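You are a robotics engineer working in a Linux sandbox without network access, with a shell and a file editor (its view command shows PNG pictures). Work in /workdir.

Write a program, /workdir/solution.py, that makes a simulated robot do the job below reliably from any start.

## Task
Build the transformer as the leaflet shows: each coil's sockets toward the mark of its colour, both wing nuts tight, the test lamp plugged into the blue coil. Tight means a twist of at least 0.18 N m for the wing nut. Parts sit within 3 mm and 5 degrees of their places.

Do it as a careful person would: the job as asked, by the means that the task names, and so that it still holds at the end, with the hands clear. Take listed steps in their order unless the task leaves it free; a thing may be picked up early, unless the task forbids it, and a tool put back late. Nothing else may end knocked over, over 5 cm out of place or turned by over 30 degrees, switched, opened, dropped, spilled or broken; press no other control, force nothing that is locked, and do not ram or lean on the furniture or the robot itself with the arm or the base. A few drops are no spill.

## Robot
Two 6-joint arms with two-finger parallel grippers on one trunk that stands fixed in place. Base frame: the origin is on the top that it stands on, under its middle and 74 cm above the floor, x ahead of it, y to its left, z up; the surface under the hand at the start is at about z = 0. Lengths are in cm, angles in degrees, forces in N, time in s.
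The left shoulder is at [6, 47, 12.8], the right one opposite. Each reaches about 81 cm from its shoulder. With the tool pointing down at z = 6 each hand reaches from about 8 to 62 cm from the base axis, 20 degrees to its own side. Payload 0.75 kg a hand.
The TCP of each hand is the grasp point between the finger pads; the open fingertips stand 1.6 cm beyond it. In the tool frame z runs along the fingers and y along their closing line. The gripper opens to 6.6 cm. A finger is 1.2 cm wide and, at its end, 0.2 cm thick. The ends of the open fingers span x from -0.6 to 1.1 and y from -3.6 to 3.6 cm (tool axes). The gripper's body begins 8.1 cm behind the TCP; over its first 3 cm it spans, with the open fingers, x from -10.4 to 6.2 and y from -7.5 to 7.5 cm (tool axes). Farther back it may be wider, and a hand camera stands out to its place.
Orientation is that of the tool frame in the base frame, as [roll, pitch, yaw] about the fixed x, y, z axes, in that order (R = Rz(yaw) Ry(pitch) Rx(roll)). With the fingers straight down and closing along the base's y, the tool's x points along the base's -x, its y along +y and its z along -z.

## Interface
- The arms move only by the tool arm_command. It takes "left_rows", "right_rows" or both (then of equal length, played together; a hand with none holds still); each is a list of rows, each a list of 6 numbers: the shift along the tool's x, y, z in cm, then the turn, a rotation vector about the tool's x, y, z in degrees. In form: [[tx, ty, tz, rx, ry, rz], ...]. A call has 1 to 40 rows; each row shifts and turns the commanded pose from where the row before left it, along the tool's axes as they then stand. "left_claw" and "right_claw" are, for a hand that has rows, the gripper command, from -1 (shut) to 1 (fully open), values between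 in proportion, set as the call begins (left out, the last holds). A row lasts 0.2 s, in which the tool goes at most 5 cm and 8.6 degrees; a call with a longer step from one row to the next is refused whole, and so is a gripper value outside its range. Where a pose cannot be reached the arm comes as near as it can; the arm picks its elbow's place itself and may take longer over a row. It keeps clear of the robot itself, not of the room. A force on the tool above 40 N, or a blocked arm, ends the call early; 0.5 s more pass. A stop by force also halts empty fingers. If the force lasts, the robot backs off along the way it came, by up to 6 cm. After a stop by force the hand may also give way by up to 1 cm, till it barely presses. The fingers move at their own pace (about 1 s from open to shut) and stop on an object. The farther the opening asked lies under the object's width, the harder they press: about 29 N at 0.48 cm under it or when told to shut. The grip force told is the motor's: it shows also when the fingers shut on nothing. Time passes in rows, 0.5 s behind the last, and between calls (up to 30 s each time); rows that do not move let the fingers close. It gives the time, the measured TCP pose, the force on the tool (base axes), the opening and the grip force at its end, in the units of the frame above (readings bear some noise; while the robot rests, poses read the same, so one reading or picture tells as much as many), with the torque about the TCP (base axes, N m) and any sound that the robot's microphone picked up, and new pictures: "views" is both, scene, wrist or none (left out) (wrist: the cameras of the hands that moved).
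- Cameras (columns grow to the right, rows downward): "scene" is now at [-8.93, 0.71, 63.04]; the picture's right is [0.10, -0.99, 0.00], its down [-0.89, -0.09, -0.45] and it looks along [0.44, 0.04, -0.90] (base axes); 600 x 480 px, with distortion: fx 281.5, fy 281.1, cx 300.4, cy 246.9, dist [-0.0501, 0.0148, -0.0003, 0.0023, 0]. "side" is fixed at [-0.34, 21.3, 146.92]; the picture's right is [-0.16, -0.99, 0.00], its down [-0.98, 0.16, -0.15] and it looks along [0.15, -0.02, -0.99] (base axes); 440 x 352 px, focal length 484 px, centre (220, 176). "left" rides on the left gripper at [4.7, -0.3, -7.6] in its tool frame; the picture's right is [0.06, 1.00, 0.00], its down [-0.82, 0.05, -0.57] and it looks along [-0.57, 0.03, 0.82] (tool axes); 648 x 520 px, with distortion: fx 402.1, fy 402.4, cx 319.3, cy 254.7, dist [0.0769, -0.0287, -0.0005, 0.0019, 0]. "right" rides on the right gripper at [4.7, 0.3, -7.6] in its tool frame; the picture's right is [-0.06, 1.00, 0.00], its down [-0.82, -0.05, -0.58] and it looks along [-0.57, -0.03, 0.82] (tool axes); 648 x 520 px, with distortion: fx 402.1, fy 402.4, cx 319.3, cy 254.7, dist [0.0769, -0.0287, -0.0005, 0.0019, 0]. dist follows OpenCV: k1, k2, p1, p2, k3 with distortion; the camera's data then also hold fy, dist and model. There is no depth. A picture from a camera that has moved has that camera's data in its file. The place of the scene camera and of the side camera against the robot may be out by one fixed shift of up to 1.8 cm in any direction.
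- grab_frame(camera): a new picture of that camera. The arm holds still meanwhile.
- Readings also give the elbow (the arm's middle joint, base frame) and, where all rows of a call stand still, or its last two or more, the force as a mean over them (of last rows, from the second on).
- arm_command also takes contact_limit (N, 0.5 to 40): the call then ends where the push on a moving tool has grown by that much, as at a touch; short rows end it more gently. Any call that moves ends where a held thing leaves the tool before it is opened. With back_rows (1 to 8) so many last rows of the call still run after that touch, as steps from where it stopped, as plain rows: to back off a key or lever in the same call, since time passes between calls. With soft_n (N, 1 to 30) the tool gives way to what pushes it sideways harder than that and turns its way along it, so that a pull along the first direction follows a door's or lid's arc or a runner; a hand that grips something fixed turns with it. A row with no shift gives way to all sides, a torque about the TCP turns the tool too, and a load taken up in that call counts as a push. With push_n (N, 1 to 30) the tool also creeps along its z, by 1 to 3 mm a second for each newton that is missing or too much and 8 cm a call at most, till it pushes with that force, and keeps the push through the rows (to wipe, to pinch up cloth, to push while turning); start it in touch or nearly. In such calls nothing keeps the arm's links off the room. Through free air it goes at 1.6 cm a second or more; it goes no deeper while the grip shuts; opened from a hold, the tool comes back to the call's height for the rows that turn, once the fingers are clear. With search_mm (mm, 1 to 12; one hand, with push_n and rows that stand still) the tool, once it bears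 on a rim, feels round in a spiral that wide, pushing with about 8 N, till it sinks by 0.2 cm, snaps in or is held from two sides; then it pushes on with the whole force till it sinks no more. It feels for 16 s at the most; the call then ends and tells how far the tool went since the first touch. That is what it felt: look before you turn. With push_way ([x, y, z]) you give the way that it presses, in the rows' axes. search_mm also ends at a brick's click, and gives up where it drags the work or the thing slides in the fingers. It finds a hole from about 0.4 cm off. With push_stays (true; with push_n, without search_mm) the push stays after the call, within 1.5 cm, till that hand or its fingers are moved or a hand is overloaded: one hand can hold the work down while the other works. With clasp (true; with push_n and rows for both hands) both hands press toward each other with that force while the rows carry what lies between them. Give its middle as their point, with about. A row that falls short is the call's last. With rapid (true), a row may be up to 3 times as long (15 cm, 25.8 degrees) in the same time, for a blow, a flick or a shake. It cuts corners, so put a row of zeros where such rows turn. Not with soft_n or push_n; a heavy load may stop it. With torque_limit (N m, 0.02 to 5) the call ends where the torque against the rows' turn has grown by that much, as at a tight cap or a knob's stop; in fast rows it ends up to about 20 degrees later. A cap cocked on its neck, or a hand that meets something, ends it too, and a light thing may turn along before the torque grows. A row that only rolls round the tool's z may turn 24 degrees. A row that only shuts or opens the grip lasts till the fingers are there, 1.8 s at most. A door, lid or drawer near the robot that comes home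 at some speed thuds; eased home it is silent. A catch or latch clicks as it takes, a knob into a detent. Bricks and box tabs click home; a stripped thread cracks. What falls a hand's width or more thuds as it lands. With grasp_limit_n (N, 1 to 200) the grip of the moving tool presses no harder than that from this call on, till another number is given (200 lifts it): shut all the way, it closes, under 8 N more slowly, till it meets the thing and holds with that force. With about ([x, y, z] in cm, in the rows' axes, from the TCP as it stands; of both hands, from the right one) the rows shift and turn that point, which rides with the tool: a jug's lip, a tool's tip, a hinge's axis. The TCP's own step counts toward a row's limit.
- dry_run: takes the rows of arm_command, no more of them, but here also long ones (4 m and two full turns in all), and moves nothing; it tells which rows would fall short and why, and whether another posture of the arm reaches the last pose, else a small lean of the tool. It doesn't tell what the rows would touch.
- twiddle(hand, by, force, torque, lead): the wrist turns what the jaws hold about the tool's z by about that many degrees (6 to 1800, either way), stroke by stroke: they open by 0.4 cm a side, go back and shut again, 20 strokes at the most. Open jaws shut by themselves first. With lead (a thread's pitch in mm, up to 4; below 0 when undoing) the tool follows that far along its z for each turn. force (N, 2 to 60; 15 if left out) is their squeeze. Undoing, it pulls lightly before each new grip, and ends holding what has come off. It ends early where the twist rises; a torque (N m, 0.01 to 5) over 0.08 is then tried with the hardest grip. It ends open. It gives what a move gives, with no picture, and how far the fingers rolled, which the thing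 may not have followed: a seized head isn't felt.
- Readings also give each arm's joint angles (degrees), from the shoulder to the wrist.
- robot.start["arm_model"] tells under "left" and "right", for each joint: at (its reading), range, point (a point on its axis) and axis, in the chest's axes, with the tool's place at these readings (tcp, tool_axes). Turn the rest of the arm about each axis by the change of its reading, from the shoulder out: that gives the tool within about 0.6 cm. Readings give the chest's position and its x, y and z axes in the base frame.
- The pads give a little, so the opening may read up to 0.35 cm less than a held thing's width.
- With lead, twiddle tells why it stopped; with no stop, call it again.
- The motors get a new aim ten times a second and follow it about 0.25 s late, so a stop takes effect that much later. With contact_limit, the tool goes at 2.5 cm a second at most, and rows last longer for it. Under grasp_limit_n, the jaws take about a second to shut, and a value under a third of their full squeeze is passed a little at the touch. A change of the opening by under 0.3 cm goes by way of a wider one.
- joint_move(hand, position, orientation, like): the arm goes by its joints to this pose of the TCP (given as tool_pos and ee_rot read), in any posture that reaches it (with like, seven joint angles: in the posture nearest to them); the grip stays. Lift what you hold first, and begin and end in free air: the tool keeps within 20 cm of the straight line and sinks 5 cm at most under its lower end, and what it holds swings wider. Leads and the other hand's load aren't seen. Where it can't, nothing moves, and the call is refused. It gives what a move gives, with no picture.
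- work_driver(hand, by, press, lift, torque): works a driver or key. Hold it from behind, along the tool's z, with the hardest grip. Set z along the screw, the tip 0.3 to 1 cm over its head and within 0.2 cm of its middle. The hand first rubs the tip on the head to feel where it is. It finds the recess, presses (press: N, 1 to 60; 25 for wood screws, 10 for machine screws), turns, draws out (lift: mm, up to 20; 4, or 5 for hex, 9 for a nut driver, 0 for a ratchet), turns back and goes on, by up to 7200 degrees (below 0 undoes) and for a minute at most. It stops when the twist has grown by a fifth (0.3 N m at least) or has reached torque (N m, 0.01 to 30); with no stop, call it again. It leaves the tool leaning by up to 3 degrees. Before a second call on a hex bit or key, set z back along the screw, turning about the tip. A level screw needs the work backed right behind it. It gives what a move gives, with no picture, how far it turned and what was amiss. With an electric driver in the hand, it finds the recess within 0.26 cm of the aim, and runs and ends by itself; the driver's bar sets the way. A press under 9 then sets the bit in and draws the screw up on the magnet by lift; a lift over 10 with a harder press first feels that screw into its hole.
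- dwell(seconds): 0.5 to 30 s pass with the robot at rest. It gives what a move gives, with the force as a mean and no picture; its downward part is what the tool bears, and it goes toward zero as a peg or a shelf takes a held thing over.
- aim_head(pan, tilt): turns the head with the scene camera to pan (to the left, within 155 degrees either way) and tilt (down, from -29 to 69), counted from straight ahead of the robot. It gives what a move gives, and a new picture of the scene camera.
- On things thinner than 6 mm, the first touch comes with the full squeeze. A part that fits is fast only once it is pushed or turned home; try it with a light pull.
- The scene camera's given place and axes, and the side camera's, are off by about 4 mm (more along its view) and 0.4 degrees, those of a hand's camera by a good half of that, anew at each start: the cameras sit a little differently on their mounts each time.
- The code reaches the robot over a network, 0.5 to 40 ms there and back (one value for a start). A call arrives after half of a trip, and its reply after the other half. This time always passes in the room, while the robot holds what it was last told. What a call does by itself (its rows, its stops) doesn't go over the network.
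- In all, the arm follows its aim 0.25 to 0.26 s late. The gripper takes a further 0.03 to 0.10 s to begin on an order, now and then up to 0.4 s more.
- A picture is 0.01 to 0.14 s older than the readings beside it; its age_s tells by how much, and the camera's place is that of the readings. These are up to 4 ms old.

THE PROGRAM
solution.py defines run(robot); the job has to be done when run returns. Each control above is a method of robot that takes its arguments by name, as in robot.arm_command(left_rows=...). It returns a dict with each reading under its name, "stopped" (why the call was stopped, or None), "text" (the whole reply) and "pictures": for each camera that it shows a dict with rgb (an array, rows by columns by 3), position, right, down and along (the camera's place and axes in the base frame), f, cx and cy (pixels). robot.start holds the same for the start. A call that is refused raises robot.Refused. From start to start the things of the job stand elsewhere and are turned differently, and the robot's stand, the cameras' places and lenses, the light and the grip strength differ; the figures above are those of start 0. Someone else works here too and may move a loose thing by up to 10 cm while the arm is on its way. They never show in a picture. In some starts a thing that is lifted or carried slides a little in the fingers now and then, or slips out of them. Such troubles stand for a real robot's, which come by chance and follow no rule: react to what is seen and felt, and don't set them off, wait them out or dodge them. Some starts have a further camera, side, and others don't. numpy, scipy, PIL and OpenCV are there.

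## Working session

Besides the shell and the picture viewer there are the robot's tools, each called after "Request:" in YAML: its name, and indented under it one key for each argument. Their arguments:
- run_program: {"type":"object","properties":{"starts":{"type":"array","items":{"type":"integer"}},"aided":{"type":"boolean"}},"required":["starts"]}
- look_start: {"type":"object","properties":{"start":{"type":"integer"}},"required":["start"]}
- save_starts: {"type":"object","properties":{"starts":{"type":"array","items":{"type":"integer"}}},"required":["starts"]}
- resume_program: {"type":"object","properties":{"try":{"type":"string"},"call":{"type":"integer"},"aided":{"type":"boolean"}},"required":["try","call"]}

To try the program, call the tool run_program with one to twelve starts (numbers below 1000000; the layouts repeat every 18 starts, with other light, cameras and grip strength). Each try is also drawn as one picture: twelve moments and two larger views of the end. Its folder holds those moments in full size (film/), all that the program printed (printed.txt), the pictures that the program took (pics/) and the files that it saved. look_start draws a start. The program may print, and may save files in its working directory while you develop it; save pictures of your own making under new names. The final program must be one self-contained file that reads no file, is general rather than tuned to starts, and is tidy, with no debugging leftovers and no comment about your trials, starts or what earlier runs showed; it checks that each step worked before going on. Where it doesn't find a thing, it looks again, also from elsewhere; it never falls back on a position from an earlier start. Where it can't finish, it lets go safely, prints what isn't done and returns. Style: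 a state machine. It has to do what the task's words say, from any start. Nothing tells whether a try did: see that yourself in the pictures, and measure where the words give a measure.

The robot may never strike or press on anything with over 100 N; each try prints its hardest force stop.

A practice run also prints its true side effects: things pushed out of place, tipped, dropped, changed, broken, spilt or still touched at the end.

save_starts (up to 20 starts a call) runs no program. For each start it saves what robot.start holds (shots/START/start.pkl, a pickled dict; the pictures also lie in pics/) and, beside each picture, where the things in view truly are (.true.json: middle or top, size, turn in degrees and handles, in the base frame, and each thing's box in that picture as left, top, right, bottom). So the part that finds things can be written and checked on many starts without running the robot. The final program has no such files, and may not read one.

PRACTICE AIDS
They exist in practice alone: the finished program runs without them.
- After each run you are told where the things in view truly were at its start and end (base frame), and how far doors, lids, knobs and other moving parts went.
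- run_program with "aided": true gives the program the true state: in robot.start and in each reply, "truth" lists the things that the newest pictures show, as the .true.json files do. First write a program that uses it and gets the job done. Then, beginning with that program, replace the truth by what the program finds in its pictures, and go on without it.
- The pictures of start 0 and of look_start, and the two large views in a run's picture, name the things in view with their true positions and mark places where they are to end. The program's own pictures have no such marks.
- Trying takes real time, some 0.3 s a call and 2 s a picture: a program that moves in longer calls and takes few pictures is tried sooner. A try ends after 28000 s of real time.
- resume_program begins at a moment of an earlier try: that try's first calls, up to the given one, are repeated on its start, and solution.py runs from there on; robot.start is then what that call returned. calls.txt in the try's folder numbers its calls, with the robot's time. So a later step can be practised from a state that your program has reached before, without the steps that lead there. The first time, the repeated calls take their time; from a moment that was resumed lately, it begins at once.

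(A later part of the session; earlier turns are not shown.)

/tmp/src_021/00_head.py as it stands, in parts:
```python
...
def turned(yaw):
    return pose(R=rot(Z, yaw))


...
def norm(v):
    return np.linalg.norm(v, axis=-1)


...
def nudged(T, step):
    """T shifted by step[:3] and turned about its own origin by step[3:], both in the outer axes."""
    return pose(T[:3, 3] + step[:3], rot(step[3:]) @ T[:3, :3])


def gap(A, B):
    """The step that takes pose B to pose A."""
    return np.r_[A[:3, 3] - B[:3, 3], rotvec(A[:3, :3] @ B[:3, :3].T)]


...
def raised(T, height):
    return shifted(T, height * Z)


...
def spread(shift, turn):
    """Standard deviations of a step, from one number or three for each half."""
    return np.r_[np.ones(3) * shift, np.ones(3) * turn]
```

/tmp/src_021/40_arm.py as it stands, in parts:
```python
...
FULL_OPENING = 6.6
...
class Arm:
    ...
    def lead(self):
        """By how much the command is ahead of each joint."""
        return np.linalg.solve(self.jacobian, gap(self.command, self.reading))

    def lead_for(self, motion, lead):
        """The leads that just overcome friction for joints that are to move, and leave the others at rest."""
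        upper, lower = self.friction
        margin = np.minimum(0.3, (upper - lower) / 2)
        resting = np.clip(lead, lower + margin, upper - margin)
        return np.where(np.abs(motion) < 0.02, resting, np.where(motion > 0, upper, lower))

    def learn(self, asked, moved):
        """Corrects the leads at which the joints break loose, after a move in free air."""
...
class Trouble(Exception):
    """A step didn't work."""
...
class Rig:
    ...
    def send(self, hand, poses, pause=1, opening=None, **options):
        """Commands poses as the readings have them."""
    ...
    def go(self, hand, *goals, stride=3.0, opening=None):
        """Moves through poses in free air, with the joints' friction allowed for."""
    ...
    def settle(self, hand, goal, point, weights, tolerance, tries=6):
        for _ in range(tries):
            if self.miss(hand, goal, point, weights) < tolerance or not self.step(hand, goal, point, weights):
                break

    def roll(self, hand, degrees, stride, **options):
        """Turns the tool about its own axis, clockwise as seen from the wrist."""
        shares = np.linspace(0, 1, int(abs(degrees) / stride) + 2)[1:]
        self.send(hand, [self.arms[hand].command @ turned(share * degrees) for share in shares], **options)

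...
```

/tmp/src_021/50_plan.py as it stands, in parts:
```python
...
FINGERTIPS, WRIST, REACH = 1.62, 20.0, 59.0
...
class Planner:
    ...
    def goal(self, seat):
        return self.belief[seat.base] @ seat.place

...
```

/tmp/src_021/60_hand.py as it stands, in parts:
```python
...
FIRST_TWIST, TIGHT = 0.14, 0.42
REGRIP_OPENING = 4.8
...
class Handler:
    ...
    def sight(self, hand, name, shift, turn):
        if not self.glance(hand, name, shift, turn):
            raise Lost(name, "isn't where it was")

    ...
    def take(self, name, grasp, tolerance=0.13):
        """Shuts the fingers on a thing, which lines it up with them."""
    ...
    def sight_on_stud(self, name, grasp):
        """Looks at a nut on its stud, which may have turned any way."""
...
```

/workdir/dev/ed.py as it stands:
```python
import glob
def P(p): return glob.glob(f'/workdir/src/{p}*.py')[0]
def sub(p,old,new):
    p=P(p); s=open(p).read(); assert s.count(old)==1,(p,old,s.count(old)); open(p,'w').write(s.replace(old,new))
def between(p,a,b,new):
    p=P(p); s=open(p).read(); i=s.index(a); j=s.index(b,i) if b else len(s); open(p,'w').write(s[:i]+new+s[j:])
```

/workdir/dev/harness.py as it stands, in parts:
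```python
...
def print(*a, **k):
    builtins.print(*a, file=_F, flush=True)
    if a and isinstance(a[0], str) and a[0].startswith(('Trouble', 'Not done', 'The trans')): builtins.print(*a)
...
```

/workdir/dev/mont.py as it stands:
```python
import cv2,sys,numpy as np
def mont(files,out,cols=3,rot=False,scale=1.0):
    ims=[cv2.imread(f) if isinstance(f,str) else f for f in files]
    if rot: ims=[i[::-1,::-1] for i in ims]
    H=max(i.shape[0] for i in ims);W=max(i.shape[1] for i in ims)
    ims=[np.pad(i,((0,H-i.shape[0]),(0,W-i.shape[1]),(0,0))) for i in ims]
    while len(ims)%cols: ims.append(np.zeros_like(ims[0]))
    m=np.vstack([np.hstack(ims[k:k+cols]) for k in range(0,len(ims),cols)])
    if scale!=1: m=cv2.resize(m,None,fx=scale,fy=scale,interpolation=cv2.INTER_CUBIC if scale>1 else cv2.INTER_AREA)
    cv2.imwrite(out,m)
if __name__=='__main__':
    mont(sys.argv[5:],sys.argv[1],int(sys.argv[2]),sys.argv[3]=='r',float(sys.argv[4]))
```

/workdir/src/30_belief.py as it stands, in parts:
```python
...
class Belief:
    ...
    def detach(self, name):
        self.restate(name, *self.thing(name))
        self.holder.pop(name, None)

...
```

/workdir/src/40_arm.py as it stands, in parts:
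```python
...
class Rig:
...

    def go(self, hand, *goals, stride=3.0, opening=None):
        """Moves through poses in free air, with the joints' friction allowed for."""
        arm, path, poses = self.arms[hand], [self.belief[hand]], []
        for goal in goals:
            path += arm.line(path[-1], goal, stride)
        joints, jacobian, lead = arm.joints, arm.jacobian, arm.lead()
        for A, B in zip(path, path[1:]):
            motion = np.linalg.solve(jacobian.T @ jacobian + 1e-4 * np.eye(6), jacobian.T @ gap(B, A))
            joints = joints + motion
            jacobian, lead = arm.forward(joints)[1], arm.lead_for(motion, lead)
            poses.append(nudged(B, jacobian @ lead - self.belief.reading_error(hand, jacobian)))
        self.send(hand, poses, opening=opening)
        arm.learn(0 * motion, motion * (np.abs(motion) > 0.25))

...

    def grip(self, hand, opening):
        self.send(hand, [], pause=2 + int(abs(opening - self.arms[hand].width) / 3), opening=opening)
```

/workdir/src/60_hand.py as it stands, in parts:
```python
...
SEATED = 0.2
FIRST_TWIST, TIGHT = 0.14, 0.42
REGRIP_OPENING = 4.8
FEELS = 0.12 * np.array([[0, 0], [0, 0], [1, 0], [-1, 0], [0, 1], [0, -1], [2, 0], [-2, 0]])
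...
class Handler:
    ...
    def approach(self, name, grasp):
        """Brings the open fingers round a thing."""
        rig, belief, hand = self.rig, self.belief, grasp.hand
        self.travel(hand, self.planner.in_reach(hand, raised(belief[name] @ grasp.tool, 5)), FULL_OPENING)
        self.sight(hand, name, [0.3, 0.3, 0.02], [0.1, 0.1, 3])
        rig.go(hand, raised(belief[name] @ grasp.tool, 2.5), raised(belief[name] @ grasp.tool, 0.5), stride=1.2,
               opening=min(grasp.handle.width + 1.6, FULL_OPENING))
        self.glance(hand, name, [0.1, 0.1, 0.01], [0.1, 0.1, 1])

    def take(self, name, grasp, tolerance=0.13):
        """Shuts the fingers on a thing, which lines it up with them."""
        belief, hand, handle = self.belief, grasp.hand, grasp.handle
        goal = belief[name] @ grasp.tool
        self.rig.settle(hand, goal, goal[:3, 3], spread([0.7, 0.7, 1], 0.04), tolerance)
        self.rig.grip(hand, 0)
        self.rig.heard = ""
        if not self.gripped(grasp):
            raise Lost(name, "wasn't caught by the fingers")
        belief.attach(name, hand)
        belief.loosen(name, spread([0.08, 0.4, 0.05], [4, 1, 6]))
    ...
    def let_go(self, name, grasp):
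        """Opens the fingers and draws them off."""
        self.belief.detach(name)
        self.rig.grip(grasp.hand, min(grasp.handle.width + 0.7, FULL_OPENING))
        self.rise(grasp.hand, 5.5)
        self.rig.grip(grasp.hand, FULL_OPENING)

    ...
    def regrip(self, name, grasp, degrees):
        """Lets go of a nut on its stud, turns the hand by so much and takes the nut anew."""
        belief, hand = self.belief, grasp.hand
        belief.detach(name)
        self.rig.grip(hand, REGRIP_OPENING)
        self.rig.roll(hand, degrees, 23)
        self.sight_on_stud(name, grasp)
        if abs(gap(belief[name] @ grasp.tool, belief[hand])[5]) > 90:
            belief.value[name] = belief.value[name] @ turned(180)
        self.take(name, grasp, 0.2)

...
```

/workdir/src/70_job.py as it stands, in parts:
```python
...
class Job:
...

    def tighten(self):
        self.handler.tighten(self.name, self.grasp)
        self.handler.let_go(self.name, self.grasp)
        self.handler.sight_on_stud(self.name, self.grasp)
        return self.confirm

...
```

View /tmp/m.png

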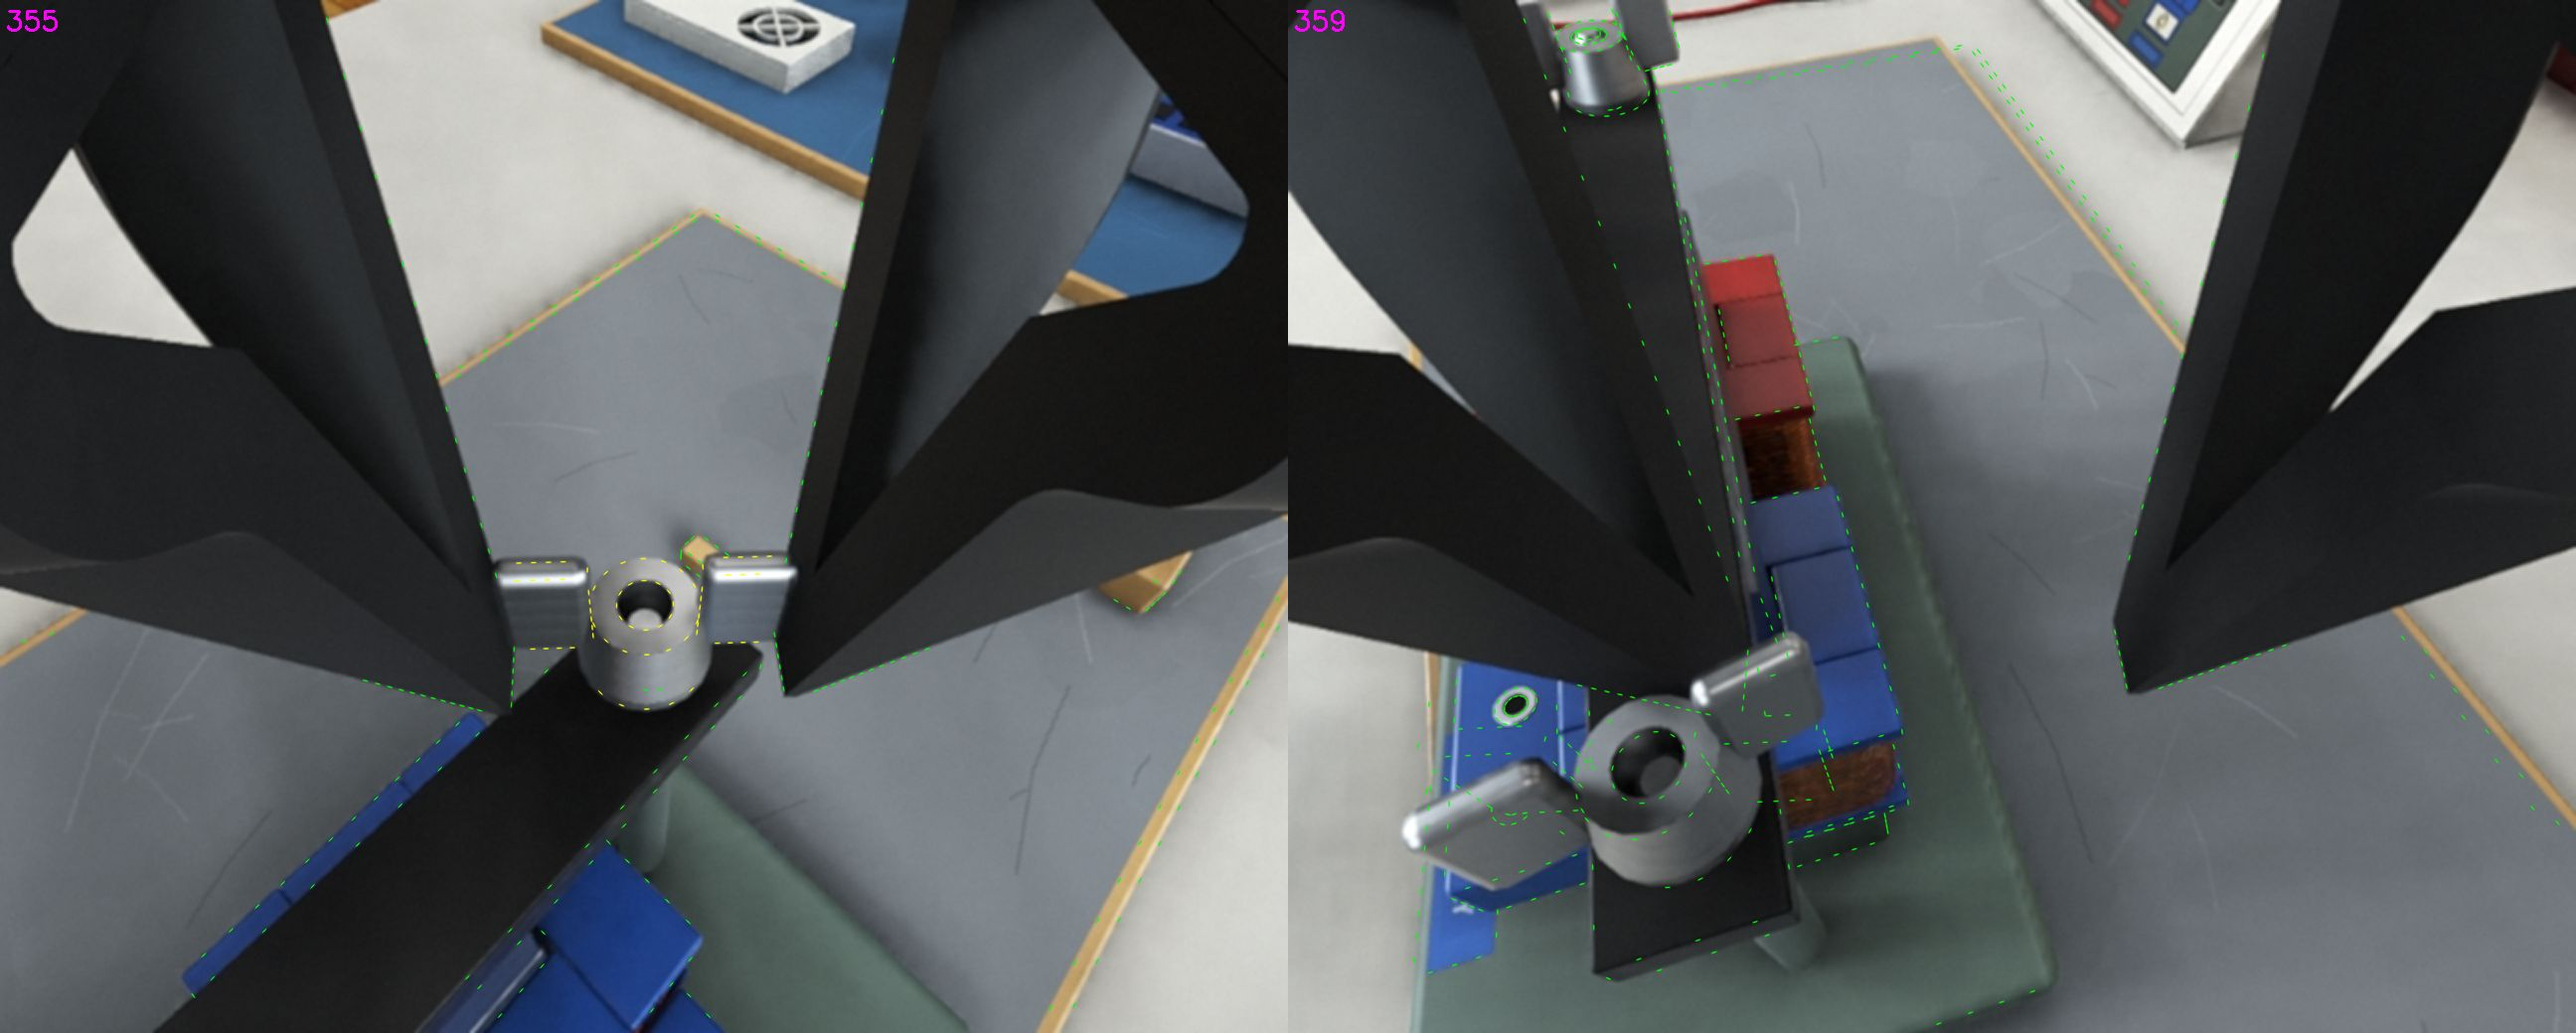

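```bash
cd /workdir; cat > /tmp/t.py <<'E'
import re,glob,numpy as np
rows=[]
for f in sorted(glob.glob('/workdir/runs/01[89]*/dev.txt')+glob.glob('/workdir/runs/02*/dev.txt')):
    for l in open(f):
        if l.strip().startswith('nut ('):
            v=[float(x) for x in re.findall(r'-?\d+\.\d+',l)]
            if len(v)==12 and v[8]<3: rows.append((f[14:26],v))
V=np.array([r[1] for r in rows]); print(len(V))
tip=V[:,2]-9.4+V[:,8]-1.62
print('tip clearance pct',np.percentile(tip,[0,1,5,25,50,75,95,100]).round(2))
off=np.hypot(V[:,6],V[:,7]); print('off',np.percentile(off,[50,75,95,99,100]).round(2))
print('hand z',np.percentile(V[:,8],[0,1,5,25,50,75,95,100]).round(2))
t=np.hypot(180-abs(V[:,9]),V[:,10]); print('tilt',np.percentile(t,[50,75,95,99,100]).round(2))
for i in np.argsort(tip)[:12]: print(rows[i])
for i in np.argsort(-off)[:8]: print(rows[i])
E
python /tmp/t.py; grep -n -B12 -A12 "stopped" runs/022_start6/dev.txt | cut -c1-220 | head -60
```

```text
403
tip clearance pct [-0.    0.11  0.26  0.48  0.64  0.8   1.06  1.43]
off [0.07 0.11 0.17 0.23 3.34]
hand z [1.1  1.21 1.59 1.93 2.05 2.16 2.37 2.78]
tilt [0.78 1.23 2.2  3.1  4.43]
('022_start4/d', [0.01, 7.79, 9.92, 0.2, -0.7, 136.0, 0.01, 0.06, 1.1, 179.3, -0.1, -0.7])
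('018_start2/d', [0.02, 7.8, 9.93, -0.1, 0.6, 0.2, -0.58, -0.23, 1.12, -179.2, 2.9, 179.3])
('018_start6/d', [0.01, -7.81, 9.87, 0.5, 0.1, 71.9, 0.0, -0.04, 1.21, -178.4, 2.0, -178.7])
('018_start4/d', [0.03, -7.81, 9.93, 0.3, 0.4, 75.1, 0.2, -0.01, 1.18, -177.7, 1.3, -179.3])
('018_start7/d', [-0.0, -7.79, 9.34, 0.3, -0.4, -147.6, 0.09, -0.01, 1.79, 180.0, -0.5, 87.9])
('022_start2/d', [0.02, -7.84, 9.95, -0.5, -0.4, -75.7, -0.46, 3.31, 1.19, -179.3, 0.5, -26.8])
('019_start11/', [-0.01, 7.8, 9.92, 0.1, -0.7, 135.2, 0.13, 0.01, 1.22, 179.7, 1.4, -0.6])
('018_start8/d', [0.01, 7.79, 9.93, -0.1, 0.5, 0.4, -0.13, 0.06, 1.25, -179.2, 2.2, 179.3])
('019_start0/d', [0.01, -7.78, 9.95, -0.1, 0.5, 90.5, 0.1, 0.04, 1.24, 179.4, 0.2, 178.9])
('019_start10/', [0.01, 7.78, 9.36, -0.1, -1.4, -59.6, -0.01, -0.0, 1.86, 177.8, 0.1, -88.8])
('018_start2/d', [0.02, -7.8, 9.94, 0.4, 0.4, 76.5, -0.02, 0.02, 1.29, -178.0, 1.4, -179.3])
('019_start10/', [0.03, -7.79, 9.46, 0.4, 0.8, 70.3, -0.07, 0.06, 1.77, 179.7, -0.1, 178.6])
('022_start2/d', [0.02, -7.84, 9.95, -0.5, -0.4, -75.7, -0.46, 3.31, 1.19, -179.3, 0.5, -26.8])
('018_start2/d', [0.02, 7.8, 9.93, -0.1, 0.6, 0.2, -0.58, -0.23, 1.12, -179.2, 2.9, 179.3])
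('019_start19/', [-0.01, 7.81, 9.91, 0.0, -0.4, 135.3, -0.16, 0.21, 1.37, 178.6, 1.0, -0.8])
('018_start5/d', [-0.0, 7.79, 9.9, 0.3, 0.4, 0.4, -0.22, 0.12, 1.77, -179.1, 3.0, 179.5])
('019_start6/d', [0.0, 7.8, 9.85, 0.4, -0.7, 135.9, 0.22, -0.07, 2.13, 179.3, 0.7, -0.9])
('019_start6/d', [-0.01, 7.78, 9.57, 0.4, -0.6, 136.7, 0.19, -0.1, 2.36, 179.2, 0.4, -0.7])
('018_start8/d', [0.01, 7.79, 9.71, -0.0, 0.6, 1.3, -0.05, 0.2, 2.11, -179.3, 0.8, 179.5])
('018_start8/d', [0.0, 7.79, 9.67, 0.0, 0.5, 0.8, -0.08, 0.19, 2.14, -179.3, 0.9, -179.8])
103-  #57 124s arm_com l p[26.32, 0.87, 15.53] F[1.4, -3.2, -1.7] M[-0.04, 0.04, -0.04] w6.58 g0 
104-  #58 look left stand 0.64/67 blue coil 0.90/30 core 0.66/103
105-     released (-0.01 -0.05 -0.08 | -0.0 0.2 0.5)
106-== STATE 58 choose core
107-   TRUE iron core [26.6, -2.1, 6.4] -90.0 0 [2.8, 10.0]
108-   TRUE core stand [25.4, -2.0, 7.2] -90.0 0 [1.0, 13.4]
109-== STATE 58 confirm core
110-== STATE 58 choose core
111-     grasp left (0.00 0.00 3.82 | 180.0 0.0 90.0) core (0.00 3.70 2.00 | 0.0 0.0 0.0)
112-== STATE 58 pick red coil
113-  #59 129s arm_com l p[26.15, 22.73, 10.31] F[2.4, -4.8, 0.3] M[0.11, 0.0, -0.03] w6.58 g0 
114-  #60 look left stand 0.71/216 blue coil 0.86/151 core 0.76/32 second nut 0.59/11 red coil 0.86/141
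115:  #61 132s arm_com l p[26.29, 22.59, 6.63] F[-1.1, 2.5, 4.6] M[-0.14, -0.26, 0.08] w6.55 g0 ['stops so far: 1, the hardest at 43 N', 'stopped in row 6 (left hand): the force on the tool passed its limit at 43 N (the 
116:Trouble at the red coil: the left arm was stopped: stopped in row 6 (left hand): the force on the tool passed its limit at 43 N (the readings are from after the stop); the commanded pose is now the measured one.
117-   TRUE red coil [29.9, 20.6, 3.1] -80.0 0 [1.0, 5.2]
118-   TRUE core stand [25.4, -2.0, 7.2] -90.0 0 [1.0, 13.4]
119-== STATE 61 recover red coil
120-== STATE 61 survey red coil
121-  #62 134s arm_com l p[28.92, 25.17, 24.17] F[-0.8, 0.6, -3.4] M[-0.16, -0.11, 0.0] w6.58 g0 ['stops so far: 1, the hardest at 43 N']
122-  #63 135s arm_com r p[28.29, -28.81, 23.93] F[-2.8, -2.9, -1.7] M[-0.03, 0.18, 0.02] w6.61 g0 ['stops so far: 1, the hardest at 43 N']
123-  #66 look scene stand 0.69/300 lamp holder 0.67/34 red coil 0.14/176 blue coil 0.71/176 clamp bar 0.66/104 core 0.67/95 yoke 0.65/96 lamp 0.81/62 first nut 0.52/76 second nut 0.60/79
124-  #66 look right stand 0.69/313 lamp holder 0.61/36 red coil 0.11/135 blue coil 0.76/126 clamp bar 0.69/100 core 0.64/85 yoke 0.75/96 lamp 0.70/63 first nut 0.69/69 second nut 0.63/62
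125-  #66 look left stand 0.65/314 lamp holder 0.57/30 red coil 0.04/144 blue coil 0.82/146 clamp bar 0.74/104 core 0.54/85 yoke 0.67/96 lamp 0.72/51 first nut 0.56/77 second nut 0.58/77
126-   TRUE red coil [29.9, 20.6, 3.1] -80.0 0 [1.0, 5.2]
127-     support {'stand': 0.79, 'lamp holder': 0.27, 'red coil': -0.97, 'blue coil': 1.15, 'clamp bar': 0.89, 'core': 0.47, 'yoke': 0.87, 'lamp': 0.99, 'first nut': 0.54, 'second nut': 0.56} 
128-     cand red coil left 0.81 (31.15 20.47 1.02 | -0.0 -0.0 10.0) False
--
689-  #382 607s arm_com r p[26.58, -10.05, 14.68] F[-2.0, -2.9, 0.4] M[0.29, 0.11, 0.02] w3.28 g32 ['stops so far: 1, the hardest at 43 N']
690-  #383 608s arm_com r p[26.55, -10.08, 14.8] F[-2.3, -3.0, -0.6] M[0.09, -0.07, -0.02] w4.78 g0 ['stops so far: 1, the hardest at 43 N']
691-  #384 610s arm_com r p[26.56, -10.1, 14.81] F[-2.1, -3.7, -2.5] M[0.15, -0.09, 0.0] w4.78 g0 ['stops so far: 1, the hardest at 43 N']
692-  #385 look right stand 0.79/68 red coil 0.79/34 blue coil 0.81/63 clamp bar 0.85/68 core 0.91/6 first nut 0.64/70
693-     nut (0.01 -7.79 9.42 | 0.8 0.4 77.2) (-0.03 -0.01 2.31 | -180.0 0.4 175.7)
694-  #386 612s arm_com r p[26.54, -10.09, 14.82] F[-1.4, -1.5, -1.5] M[0.21, -0.13, -0.02] w3.28 g31 ['stops so far: 1, the hardest at 43 N']
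695-  #387 616s arm_com r p[26.54, -10.09, 14.78] F[1.3, 2.5, -0.5] M[-0.16, -0.05, 0.07] w3.28 g32 ['stops so far: 1, the hardest at 43 N']
696-  #388 617s arm_com r p[26.5, -10.06, 14.79] F[2.0, 1.9, 0.2] M[-0.21, 0.01, 0.01] w4.78 g0 ['stops so far: 1, the hardest at 43 N']
697-  #389 619s arm_com r p[26.51, -10.04, 14.75] F[0.9, 2.0, 0.8] M[-0.06, 0.05, 0.0] w4.78 g0 ['stops so far: 1, the hardest at 43 N']
698-  #390 look right stand 0.78/67 red coil 0.78/41 blue coil 0.81/65 clamp bar 0.86/67 core 0.94/6 first nut 0.65/70
699-     nut (0.01 -7.80 9.38 | 0.7 0.4 77.6) (0.03 0.05 2.27 | 180.0 0.5 175.6)
700-  #391 621s arm_com r p[26.55, -10.08, 14.75] F[-1.1, 1.0, 0.0] M[0.13, -0.14, -0.01] w3.28 g32 ['stops so far: 1, the hardest at 43 N']
701:  #392 623s arm_com r p[26.59, -10.09, 14.73] F[-2.0, -1.3, 0.1] M[0.01, -0.13, -0.24] w3.28 g32 ['stops so far: 1, the hardest at 43 N', 'stopped in row 6 (right hand): the torque grew by the amount asked; the comma
702-   TRUE wing nut [20.9, -16.0, 2.0] -160.0 0 [1.0, 3.0]
703-   TRUE wing nut [26.6, -9.8, 13.2] 114.0 0 [12.2, 14.2]
704-   TRUE core stand [25.4, -2.0, 7.2] -90.0 0 [1.0, 13.4]
705-== STATE 392 tighten first nut
706-  #393 624s arm_com r p[26.59, -10.09, 14.73] F[-1.1, -1.3, -0.6] M[0.09, -0.11, -0.03] w4.78 g0 ['stops so far: 1, the hardest at 43 N']
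707-  #394 626s arm_com r p[26.55, -10.14, 14.73] F[-2.1, -4.6, -1.7] M[0.2, -0.1, -0.04] w4.78 g0 ['stops so far: 1, the hardest at 43 N']
708-  #395 look right stand 0.72/81 red coil 0.75/94 blue coil 0.90/98 clamp bar 0.84/63 yoke 0.65/12 second nut 0.80/6 first nut 0.64/79
709-     nut (0.00 -7.79 9.36 | -0.2 0.0 -157.1) (0.00 0.05 2.26 | 179.3 -0.1 91.4)
710-  #396 628s arm_com r p[26.58, -10.14, 14.76] F[-1.7, -4.6, 0.0] M[0.19, -0.17, 0.01] w1.48 g32 ['stops so far: 1, the hardest at 43 N']
711-  #397 629s arm_com r p[26.57, -10.13, 14.76] F[0.1, 0.3, 0.4] M[-0.09, 0.1, 0.1] w1.48 g32 ['stops so far: 1, the hardest at 43 N']
712-  #398 630s arm_com r p[26.57, -10.12, 14.76] F[-0.6, -1.2, -1.0] M[0.04, 0.07, 0.02] w1.45 g32 ['stops so far: 1, the hardest at 43 N']
713-  #399 632s arm_com r p[26.55, -10.13, 14.76] F[0.7, 0.1, 2.5] M[-0.1, -0.03, -0.02] w1.39 g32 ['stops so far: 1, the hardest at 43 N']
```

```bash
cd /workdir; cat > /tmp/e1.py <<'E'
from ed import *
sub('40','''    def go(self, hand, *goals, stride=3.0, opening=None):
        """Moves through poses in free air, with the joints' friction allowed for."""''','''    def go(self, hand, *goals, stride=3.0, **options):
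        """Moves through poses in free air, with the joints' friction allowed for."""''')
sub('40','''        self.send(hand, poses, opening=opening)
        arm.learn(0 * motion''','''        self.send(hand, poses, **options)
        arm.learn(0 * motion''')
sub('40','''    def grip(self, hand, opening):
''','''    def ease(self, hand):
        """Takes off a push that would move the hand once the fingers let go."""
        arm = self.arms[hand]
        resting = arm.lead_for(np.zeros(6), arm.lead())
        if np.abs(resting - arm.lead()).max() > 0.4:
            self.send(hand, [nudged(arm.reading, arm.jacobian @ resting)])

    def grip(self, hand, opening):
''')
sub('60','''        rig.go(hand, raised(belief[name] @ grasp.tool, 2.5), raised(belief[name] @ grasp.tool, 0.5), stride=1.2,
               opening=min(grasp.handle.width + 1.6, FULL_OPENING))
''','''        rig.go(hand, raised(belief[name] @ grasp.tool, 2.7), stride=1.2, opening=grasp.handle.width + 1.6)
        self.sight(hand, name, [0.1, 0.1, 0.01], [0.1, 0.1, 1])
        rig.go(hand, raised(belief[name] @ grasp.tool, 0.5), stride=0.5, contact_limit=BUMP)
''')
sub('60','''FIRST_TWIST, TIGHT = 0.14, 0.42
''','''BUMP, FIRST_TWIST, SNAG, TIGHT = 16, 0.14, 0.2, 0.42
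''')
sub('60','''        self.belief.detach(name)
        self.rig.grip(grasp.hand, min(grasp.handle.width + 0.7, FULL_OPENING))
''','''        self.rig.ease(grasp.hand)
        self.belief.detach(name)
        self.rig.grip(grasp.hand, min(grasp.handle.width + 0.7, FULL_OPENING))
''')
between('60','''        belief, hand = self.belief, grasp.hand
        belief.detach(name)
        self.rig.grip(hand, REGRIP_OPENING)''','''    def tighten''','''        rig, belief, hand = self.rig, self.belief, grasp.hand
        rig.ease(hand)
        belief.detach(name)
        rig.grip(hand, REGRIP_OPENING)
        over_bar = belief[hand][2, 3] - FINGERTIPS - self.planner.goal(grasp.seat)[2, 3]
        if over_bar < 0.3:
            rig.settle(hand, raised(belief[hand], 0.55 - over_bar), belief[hand][:3, 3], spread(1, 0.04), 0.15)
        rig.roll(hand, degrees, 23, torque_limit=SNAG)
        self.sight_on_stud(name, grasp)
        miss = gap(belief[name] @ grasp.tool, belief[hand])
        if norm(miss[:2]) > 0.8:
            raise Trouble(f"the hand has strayed from the {name}")
        if abs(miss[5]) > 90:
            belief.value[name] = belief.value[name] @ turned(180)
        self.take(name, grasp, 0.2)

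''')
E
PYTHONPATH=dev python /tmp/e1.py; for s in 4 6; do echo "=========== $s"; grep -n -E "DROP|Trouble|Not done" runs/022_start$s/dev.txt | cut -c1-170; done
```

```text
=========== 4
41:DROP core (35.17 19.41 2.46 | 0.1 1.5 -0.3) 1 27
44:Trouble at the core: injected drop.
295:DROP yoke (33.38 -17.75 10.60 | 0.1 1.7 52.6) 6 17
298:Trouble at the yoke: injected drop.
445:DROP first nut (21.68 -15.21 10.80 | -1.8 -2.3 105.9) 4 18
448:Trouble at the first nut: injected drop.
698:DROP second nut (23.91 -18.88 6.53 | 0.1 0.9 95.2) 3 12
701:Trouble at the second nut: injected drop.
882:DROP lamp (21.99 -14.43 14.49 | -4.9 -19.7 109.9) 16 27
885:Trouble at the lamp: injected drop.
1025:Trouble at the lamp: the lamp isn't where it was.
1059:Trouble at the lamp: the lamp wasn't caught by the fingers.
1089:Trouble at the lamp: the lamp isn't where it was.
1117:Trouble at the lamp: the lamp isn't where it was.
1138:Trouble at the lamp: the lamp seems to lie where no grasp takes it to its place.
1166:Trouble at the lamp: the lamp isn't where it was.
1209:Trouble at the lamp: the lamp seems to lie where no grasp takes it to its place.
1269:Trouble at the lamp: the lamp wasn't caught by the fingers.
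1320:Trouble at the lamp: the lamp isn't where it was.
1374:Trouble at the lamp: the lamp wasn't caught by the fingers.
1378:Not done: lamp
=========== 6
116:Trouble at the red coil: the left arm was stopped: stopped in row 6 (left hand): the force on the tool passed its limit at 43 N (the readings are from after the stop)
218:DROP blue coil (26.33 10.81 13.14 | 0.0 0.1 -4.6) 5 14
221:Trouble at the blue coil: injected drop.
328:DROP yoke (37.02 -25.63 3.68 | 1.8 0.8 94.2) 2 18
331:Trouble at the yoke: injected drop.
423:DROP clamp bar (29.57 -19.99 13.98 | 0.4 -0.7 22.8) 6 28
426:Trouble at the clamp bar: injected drop.
523:DROP first nut (25.71 -13.92 12.02 | 0.2 -0.0 68.9) 7 12
526:Trouble at the first nut: injected drop.
751:DROP second nut (29.21 -7.34 15.54 | 0.3 -1.2 100.9) 9 17
754:Trouble at the second nut: injected drop.
816:Trouble at the second nut: the second nut isn't where it was.
841:Trouble at the second nut: the second nut seems to lie where no grasp takes it to its place.
883:Trouble at the second nut: the second nut seems to lie where no grasp takes it to its place.
924:Trouble at the second nut: the second nut seems to lie where no grasp takes it to its place.
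964:Trouble at the second nut: the second nut seems to lie where no grasp takes it to its place.
1021:Trouble at the second nut: the second nut isn't where it was.
1084:Trouble at the second nut: the second nut isn't to be seen.
1123:Trouble at the second nut: the second nut seems to lie where no grasp takes it to its place.
1178:Trouble at the second nut: the second nut isn't where it was.
1241:Trouble at the second nut: the second nut isn't to be seen.
1243:Not done: second nut, lamp
```

```bash
cd /workdir; sed -n '880,1120p' runs/022_start4/dev.txt | grep -v -E "arm_com|TRUE core stand|support" | cut -c1-200 | sed 's/stand 0[^|]*\(lamp [0-9./]*\)/... \1/' | head -150
```

```text
== STATE 517 place lamp
DROP lamp (21.99 -14.43 14.49 | -4.9 -19.7 109.9) 16 27
Trouble at the lamp: injected drop.
   TRUE test lamp [37.1, -24.5, 1.9] 92.0 90 [1.0, 2.7]
== STATE 520 recover lamp
== STATE 522 survey lamp
  #527 look scene ... lamp bar 0.73/63 core 0.62/17 yoke 0.74/27 first nut 0.52/59 second nut 0.66/77
  #527 look right ... lamp bar 0.89/54 yoke 0.66/10 first nut 0.64/79 second nut 0.74/68
  #527 look left ... lamp bar 0.88/43 yoke 0.57/10 first nut 0.71/77 second nut 0.71/78
   TRUE test lamp [37.1, -24.5, 1.9] 92.0 90 [1.0, 2.7]
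     cand lamp left 0.26 (37.18 -24.74 1.05 | -0.0 -0.0 2.6) False
== STATE 527 choose lamp
     grasp right (0.35 0.00 1.91 | 180.0 -20.0 180.0) blue coil (-4.19 0.00 1.70 | 0.0 0.0 180.0)
== STATE 527 pick lamp
  #530 look right lamp 0.68/33
  #532 look right lamp 0.62/35
     widened right ['lamp'] [0.5  0.51 0.49 0.52]
     held {'lamp': array([ 0.6, 34. ])}
  #539 look right  | lamp (-0.40 -0.00 1.53 | 179.7 33.4 180.0)
== STATE 539 carry lamp
   TRUE test lamp [37.0, -24.5, 3.8] 92.0 89 [3.0, 4.7]
== STATE 539 place lamp
     widened right ['lamp'] [0.61 0.61 0.55 0.58]
     held {'lamp': array([ 0.65, 32.5 ])}
  #541 look right ... lamp bar 0.73/18 core 0.49/8 yoke 0.68/22 second nut 0.74/13 | lamp (-0.58 -0.00 1.48 | 179.8 36.2 -179.8)
     widened right ['lamp'] [0.53 0.54 0.45 0.5 ]
     held {'lamp': array([ 0.58, 23.5 ])}
  #547 look right ... lamp bar 0.91/9 core 0.61/10 yoke 0.60/20 | lamp (-0.67 -0.00 1.67 | 179.9 35.9 -179.8)
     hover (0.01 -0.02 1.60 | 0.1 0.4 0.0) [0.04 0.05 0.08 0.76 0.49 0.32]
     level (0.03 -0.09 1.55 | -0.0 0.7 -0.5)
     level (0.07 -0.25 1.42 | 0.1 1.5 -1.0)
     level (0.13 -0.27 1.34 | 0.5 0.7 -0.6)
     level (0.11 -0.33 1.20 | -0.4 1.8 -0.1)
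     level (0.17 -0.34 1.19 | -0.2 0.9 -0.0)
     level (0.18 -0.39 1.10 | -0.0 0.6 -0.2)
     level (0.10 -0.32 1.13 | 0.2 1.3 -0.3)
     level (0.11 -0.34 1.05 | 0.2 1.1 -0.8)
     widened right ['lamp'] [0.53 0.61 0.58 0.57]
     held {'lamp': array([ 0.65, 32.5 ])}
  #559 look right stand 0.74/68 red coil 0.58/28 blue coil 0.56/38 core 0.62/9 yoke 0.60/11 | lamp (-0.93 -0.01 1.90 | 179.7 35.5 -179.8)
     end (0.25 -0.30 0.69 | 0.2 1.8 -0.7)
  #560 look scene ... lamp bar 0.78/56 yoke 0.80/19 first nut 0.55/59 second nut 0.61/77 | lamp (-0.93 -0.01 1.90 | 179.7 35.5 -179.8)
     before (-4.44 0.30 2.39 | 0.2 1.8 179.3) [0.03 0.05 0.05]
     afar [0. 0.] (-4.44 0.30 2.39 | 0.2 1.8 179.3) [0.03 0.05 0.05]
  #561 look left ... lamp bar 0.83/47 core 0.65/9 yoke 0.49/9 first nut 0.75/77 | lamp (-0.93 -0.01 1.90 | 179.7 35.5 -179.9)
     before (-4.44 0.29 2.39 | 0.2 1.8 179.5) [0.02 0.05 0.05]
     afar [ 0.32 14.  ] (-4.44 0.29 2.39 | 0.2 1.8 179.5) [0.02 0.05 0.05]
     held {'lamp': array([ 0.71, 32.5 ])}
  #565 look right ... lamp bar 0.59/14 core 0.62/8 yoke 0.67/13 | lamp (-0.94 -0.01 1.91 | 179.6 35.4 -179.9)
     hover (-0.02 -0.03 1.61 | -0.2 -0.7 0.0) [0.04 0.05 0.05 0.76 0.39 0.33]
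     level (-0.03 0.11 1.08 | 0.4 -0.9 -0.4)
     level (0.03 0.01 1.01 | 0.2 -0.6 -0.4)
     level (0.09 -0.17 0.94 | 0.1 -0.0 -0.2)
     level (0.17 -0.29 0.85 | 0.4 0.9 -0.2)
     level (0.19 -0.34 0.67 | 0.1 2.1 0.7)
     level (0.26 -0.41 0.72 | -0.2 0.3 0.6)
     level (0.15 -0.50 0.52 | -0.2 1.9 0.2)
     level (0.28 -0.54 0.49 | 0.1 1.1 0.5)
     level (0.21 -0.61 0.34 | -0.8 1.5 1.2)
     level (0.28 -0.56 0.38 | -0.2 0.2 1.6)
     level (0.13 -0.59 0.32 | -0.4 2.0 0.8)
     widened right ['lamp'] [0.43 0.57 0.58 0.5 ]
     held {'lamp': array([ 0.65, 34.  ])}
  #581 look right stand 0.75/63 red coil 0.63/33 blue coil 0.54/40 core 0.57/9 yoke 0.62/10 | lamp (-1.48 -0.01 2.55 | 179.2 35.3 179.8)
     end (0.15 -0.58 -0.49 | -0.7 2.2 1.1)
   TRUE test lamp [22.8, -5.3, 8.4] -89.0 51 [6.2, 10.6]
== STATE 581 plug lamp
     level (0.34 -0.30 -0.41 | -0.2 0.2 1.3)
     level (0.22 -0.35 -0.53 | -0.2 1.6 0.5)
     level (0.27 -0.33 -0.52 | 0.1 1.3 0.6)
     level (0.25 -0.37 -0.58 | 0.1 1.3 0.2)
     level (0.26 -0.55 -0.83 | -1.0 1.4 1.2)
     level (0.36 -0.40 -0.87 | -0.3 0.6 1.5)
     level (0.56 -0.39 -1.04 | -0.1 0.2 1.1)
     widened right ['lamp'] [0.46 0.51 0.48 0.47]
     held {'lamp': array([ 0.55, 32.  ])}
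  #589 look right stand 0.70/61 red coil 0.75/50 blue coil 0.50/39 core 0.62/6 yoke 0.83/6 | lamp (-1.21 -0.01 2.28 | 179.2 32.2 179.9)
     square (0.07 0.11 0.01 | 0.2 0.1 0.6) (0.48 -0.49 -0.69 | -0.3 3.0 1.4)
  #593 look right ... lamp 0.42/33
   TRUE test lamp [3.4, -4.9, 1.8] 14.0 90 [0.0, 3.6]
Trouble at the lamp: the lamp isn't where it was.
   TRUE test lamp [3.4, -4.9, 1.8] 14.0 90 [0.0, 3.6]
== STATE 593 recover lamp
== STATE 593 survey lamp
  #598 look scene ... lamp bar 0.73/63 core 0.66/17 yoke 0.72/22 first nut 0.57/59 second nut 0.67/77
  #598 look right ... lamp bar 0.86/45 yoke 0.57/20 first nut 0.63/79 second nut 0.72/68
  #598 look left ... lamp bar 0.88/43 yoke 0.57/10 first nut 0.71/77 second nut 0.71/79
   TRUE test lamp [3.4, -4.9, 1.8] 14.0 90 [0.0, 3.6]
     cand lamp right 0.13 (18.29 20.10 -0.14 | 3.2 17.7 0.1) True
  #603 look scene ... lamp bar 0.74/63 core 0.54/17 yoke 0.71/22 first nut 0.59/59 second nut 0.68/77
  #603 look right ... lamp bar 0.83/59 core 0.68/7 yoke 0.72/18 first nut 0.61/74 second nut 0.68/74
  #603 look left ... lamp bar 0.84/59 core 0.56/7 yoke 0.72/18 first nut 0.70/78 second nut 0.59/71
   TRUE test lamp [3.4, -4.9, 1.8] 14.0 90 [0.0, 3.6]
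     cand lamp right 0.18 (18.66 18.38 0.53 | -5.4 1.0 -0.1) True
== STATE 603 choose lamp
     grasp left (-0.25 0.00 2.37 | 180.0 -10.0 0.0) blue coil (-4.19 0.00 1.70 | 0.0 0.0 0.0)
== STATE 603 pick lamp
  #606 look left lamp 0.63/35
  #608 look left lamp 0.30/56
   TRUE test lamp [3.4, -4.9, 1.8] 14.0 90 [0.0, 3.6]
Trouble at the lamp: the lamp wasn't caught by the fingers.
   TRUE test lamp [3.4, -4.9, 1.8] 14.0 90 [0.0, 3.6]
== STATE 612 recover lamp
== STATE 614 survey lamp
  #619 look scene ... lamp bar 0.74/63 core 0.62/17 yoke 0.72/22 first nut 0.58/59 second nut 0.66/77
  #619 look right ... lamp bar 0.86/42 yoke 0.68/20 first nut 0.65/79 second nut 0.76/65
  #619 look left ... lamp bar 0.87/43 yoke 0.39/10 first nut 0.70/77 second nut 0.67/79
   TRUE test lamp [3.4, -4.9, 1.8] 14.0 90 [0.0, 3.6]
  #624 look scene ... lamp bar 0.74/63 core 0.57/17 yoke 0.71/21 first nut 0.60/59 second nut 0.67/77
  #624 look right ... lamp bar 0.84/59 core 0.70/7 yoke 0.73/18 first nut 0.57/74 second nut 0.68/74
  #624 look left ... lamp bar 0.81/59 core 0.58/7 yoke 0.68/17 first nut 0.70/78 second nut 0.67/71
   TRUE test lamp [3.4, -4.9, 1.8] 14.0 90 [0.0, 3.6]
     cand lamp right 0.14 (18.73 17.62 2.84 | 90.0 0.0 -179.4) False
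     cand lamp left 0.16 (18.74 19.82 3.60 | 130.0 0.0 -1.1) False
== STATE 624 choose lamp
     grasp left (0.00 1.00 0.77 | 0.0 80.0 -90.0) board (-6.63 20.87 1.80 | 90.0 0.0 -45.0)
== STATE 624 pick lamp
  #627 look left ... lamp 0.44/51
   TRUE test lamp [3.4, -4.9, 1.8] 14.0 90 [0.0, 3.6]
Trouble at the lamp: the lamp isn't where it was.
   TRUE test lamp [3.4, -4.9, 1.8] 14.0 90 [0.0, 3.6]
== STATE 627 recover lamp
== STATE 627 survey lamp
  #632 look scene ... lamp bar 0.73/63 core 0.59/17 yoke 0.71/21 first nut 0.57/59 second nut 0.66/77
  #632 look right ... lamp bar 0.86/42 yoke 0.72/21 first nut 0.66/79 second nut 0.74/63
  #632 look left ... lamp bar 0.83/46 yoke 0.57/10 first nut 0.72/77 second nut 0.66/79
   TRUE test lamp [3.4, -4.9, 1.8] 14.0 90 [0.0, 3.6]
     cand lamp left 0.13 (18.48 19.69 0.40 | -13.5 -16.2 179.0) True
  #637 look scene ... lamp bar 0.73/63 core 0.60/17 yoke 0.70/21 first nut 0.61/59 second nut 0.67/77
  #637 look right ... lamp bar 0.83/59 core 0.67/7 yoke 0.76/18 first nut 0.58/74 second nut 0.67/74
  #637 look left ... lamp bar 0.79/59 core 0.45/7 yoke 0.66/17 first nut 0.68/78 second nut 0.67/67
   TRUE test lamp [3.4, -4.9, 1.8] 14.0 90 [0.0, 3.6]
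     cand lamp left 0.19 (19.37 1.34 4.82 | 68.2 78.0 68.5) True
== STATE 637 choose lamp
     grasp left (-1.18 0.00 0.74 | 0.0 80.0 0.0) board (7.50 8.72 0.86 | 90.0 90.0 0.0)
== STATE 637 pick lamp
  #640 look left ... lamp 0.38/40
   TRUE test lamp [3.4, -4.9, 1.8] 14.0 90 [0.0, 3.6]
Trouble at the lamp: the lamp isn't where it was.
   TRUE test lamp [3.4, -4.9, 1.8] 14.0 90 [0.0, 3.6]
== STATE 640 recover lamp
```

```bash
cd /workdir; sed -n '750,930p' runs/022_start6/dev.txt | grep -v -E "arm_com|TRUE core stand|support|look scene|wing nut .26.6, -9.8" | cut -c1-200 | sed 's/stand 0[^|]*\(second nut [0-9./]*\)/... \1/; s/stand 0.*//' | head -90; python dev/mont.py /tmp/m.png 3 n 0.6 $(ls runs/022_start6/o04[4-9]*l.jpg | head -9)
```

```text
DROP second nut (29.21 -7.34 15.54 | 0.3 -1.2 100.9) 9 17
Trouble at the second nut: injected drop.
   TRUE wing nut [36.2, -6.4, 2.0] 14.0 180 [1.0, 3.0]
== STATE 422 recover second nut
== STATE 424 survey second nut
  #429 look right 
  #429 look left 
   TRUE wing nut [36.2, -6.4, 2.0] 14.0 180 [1.0, 3.0]
  #434 look right 
  #434 look left 
   TRUE wing nut [36.2, -6.4, 2.0] 14.0 180 [1.0, 3.0]
     cand second nut left 0.12 (20.31 1.65 1.00 | -0.0 -0.0 0.8) False
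     cand second nut scene 0.15 (36.33 -6.59 3.02 | 180.0 0.0 116.0) False
== STATE 434 choose second nut
     grasp right (-0.89 0.00 0.09 | 0.0 40.0 0.0) board (-10.00 -11.49 0.81 | 90.0 90.0 0.0)
== STATE 434 pick second nut
  #437 look right ... second nut 0.67/17
  #439 look right ... second nut 0.67/25
     held {'second nut': array([ 0.66, 22.2 ])}
  #444 look right 
== STATE 444 carry second nut
   TRUE wing nut [36.3, -6.4, 3.8] 14.0 179 [2.8, 4.8]
== STATE 444 put_down second nut
  #446 look right  | second nut (0.94 0.02 0.27 | 0.3 -42.3 -0.5)
     level (0.01 -0.04 0.09 | 0.5 0.4 -0.1)
     level (0.04 -0.03 0.09 | 0.5 0.4 -0.1)
   TRUE wing nut [40.2, 10.9, 1.8] 179.0 93 [1.0, 2.7]
== STATE 449 release second nut
  #453 look right second nut 0.27/39
   TRUE wing nut [39.9, 10.8, 1.8] 179.0 90 [0.4, 3.1]
Trouble at the second nut: the second nut isn't where it was.
   TRUE wing nut [39.9, 10.8, 1.8] 179.0 90 [0.4, 3.1]
== STATE 453 recover second nut
== STATE 453 survey second nut
  #458 look right 
  #458 look left 
   TRUE wing nut [39.9, 10.8, 1.8] 179.0 90 [0.4, 3.1]
     cand second nut scene 0.15 (39.89 12.10 1.63 | 127.6 76.4 41.1) True
  #463 look right 
  #463 look left 
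   TRUE wing nut [39.9, 10.8, 1.8] 179.0 90 [0.4, 3.1]
     cand second nut scene 0.21 (39.76 12.06 1.73 | 73.4 73.2 -14.0) True
== STATE 463 choose second nut
Trouble at the second nut: the second nut seems to lie where no grasp takes it to its place.
   TRUE wing nut [39.9, 10.8, 1.8] 179.0 90 [0.4, 3.1]
== STATE 463 recover second nut
== STATE 463 survey second nut
  #468 look right 
  #468 look left 
   TRUE wing nut [39.9, 10.8, 1.8] 179.0 90 [0.4, 3.1]
  #473 look right 
  #473 look left 
   TRUE wing nut [39.9, 10.8, 1.8] 179.0 90 [0.4, 3.1]
     cand second nut scene 0.13 (17.97 17.94 2.26 | -180.0 56.0 178.8) False
  #478 look right 
  #478 look left 
   TRUE wing nut [39.9, 10.8, 1.8] 179.0 90 [0.4, 3.1]
  #483 look right 
  #483 look left 
   TRUE wing nut [39.9, 10.8, 1.8] 179.0 90 [0.4, 3.1]
     cand second nut left 0.18 (40.50 11.66 0.40 | 34.2 52.1 -64.1) True
     cand second nut left 0.22 (39.90 9.64 1.88 | -95.9 71.0 -6.3) True
== STATE 483 choose second nut
Trouble at the second nut: the second nut seems to lie where no grasp takes it to its place.
   TRUE wing nut [39.9, 10.8, 1.8] 179.0 90 [0.4, 3.1]
== STATE 483 recover second nut
== STATE 483 survey second nut
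  #488 look right 
  #488 look left 
   TRUE wing nut [39.9, 10.8, 1.8] 179.0 90 [0.4, 3.1]
  #493 look right 
  #493 look left 
   TRUE wing nut [39.9, 10.8, 1.8] 179.0 90 [0.4, 3.1]
  #498 look right 
  #498 look left 
   TRUE wing nut [39.9, 10.8, 1.8] 179.0 90 [0.4, 3.1]
  #503 look right 
  #503 look left 
   TRUE wing nut [39.9, 10.8, 1.8] 179.0 90 [0.4, 3.1]
     cand second nut left 0.18 (40.40 11.72 0.66 | 28.4 54.5 -68.4) True
     cand second nut left 0.23 (39.93 12.06 1.80 | 92.1 71.2 2.3) True
== STATE 503 choose second nut
Trouble at the second nut: the second nut seems to lie where no grasp takes it to its place.
   TRUE wing nut [39.9, 10.8, 1.8] 179.0 90 [0.4, 3.1]
== STATE 503 recover second nut
== STATE 503 survey second nut
```

```bash
cd /workdir; python dev/mont.py /tmp/m.png 3 n 0.6 runs/022_start6/o0437r.jpg runs/022_start6/o0446r.jpg runs/022_start6/o0453r.jpg runs/022_start6/o0458l.jpg runs/022_start6/o0463l.jpg runs/022_start6/o0463s.jpg
```

```text
(no output)
```

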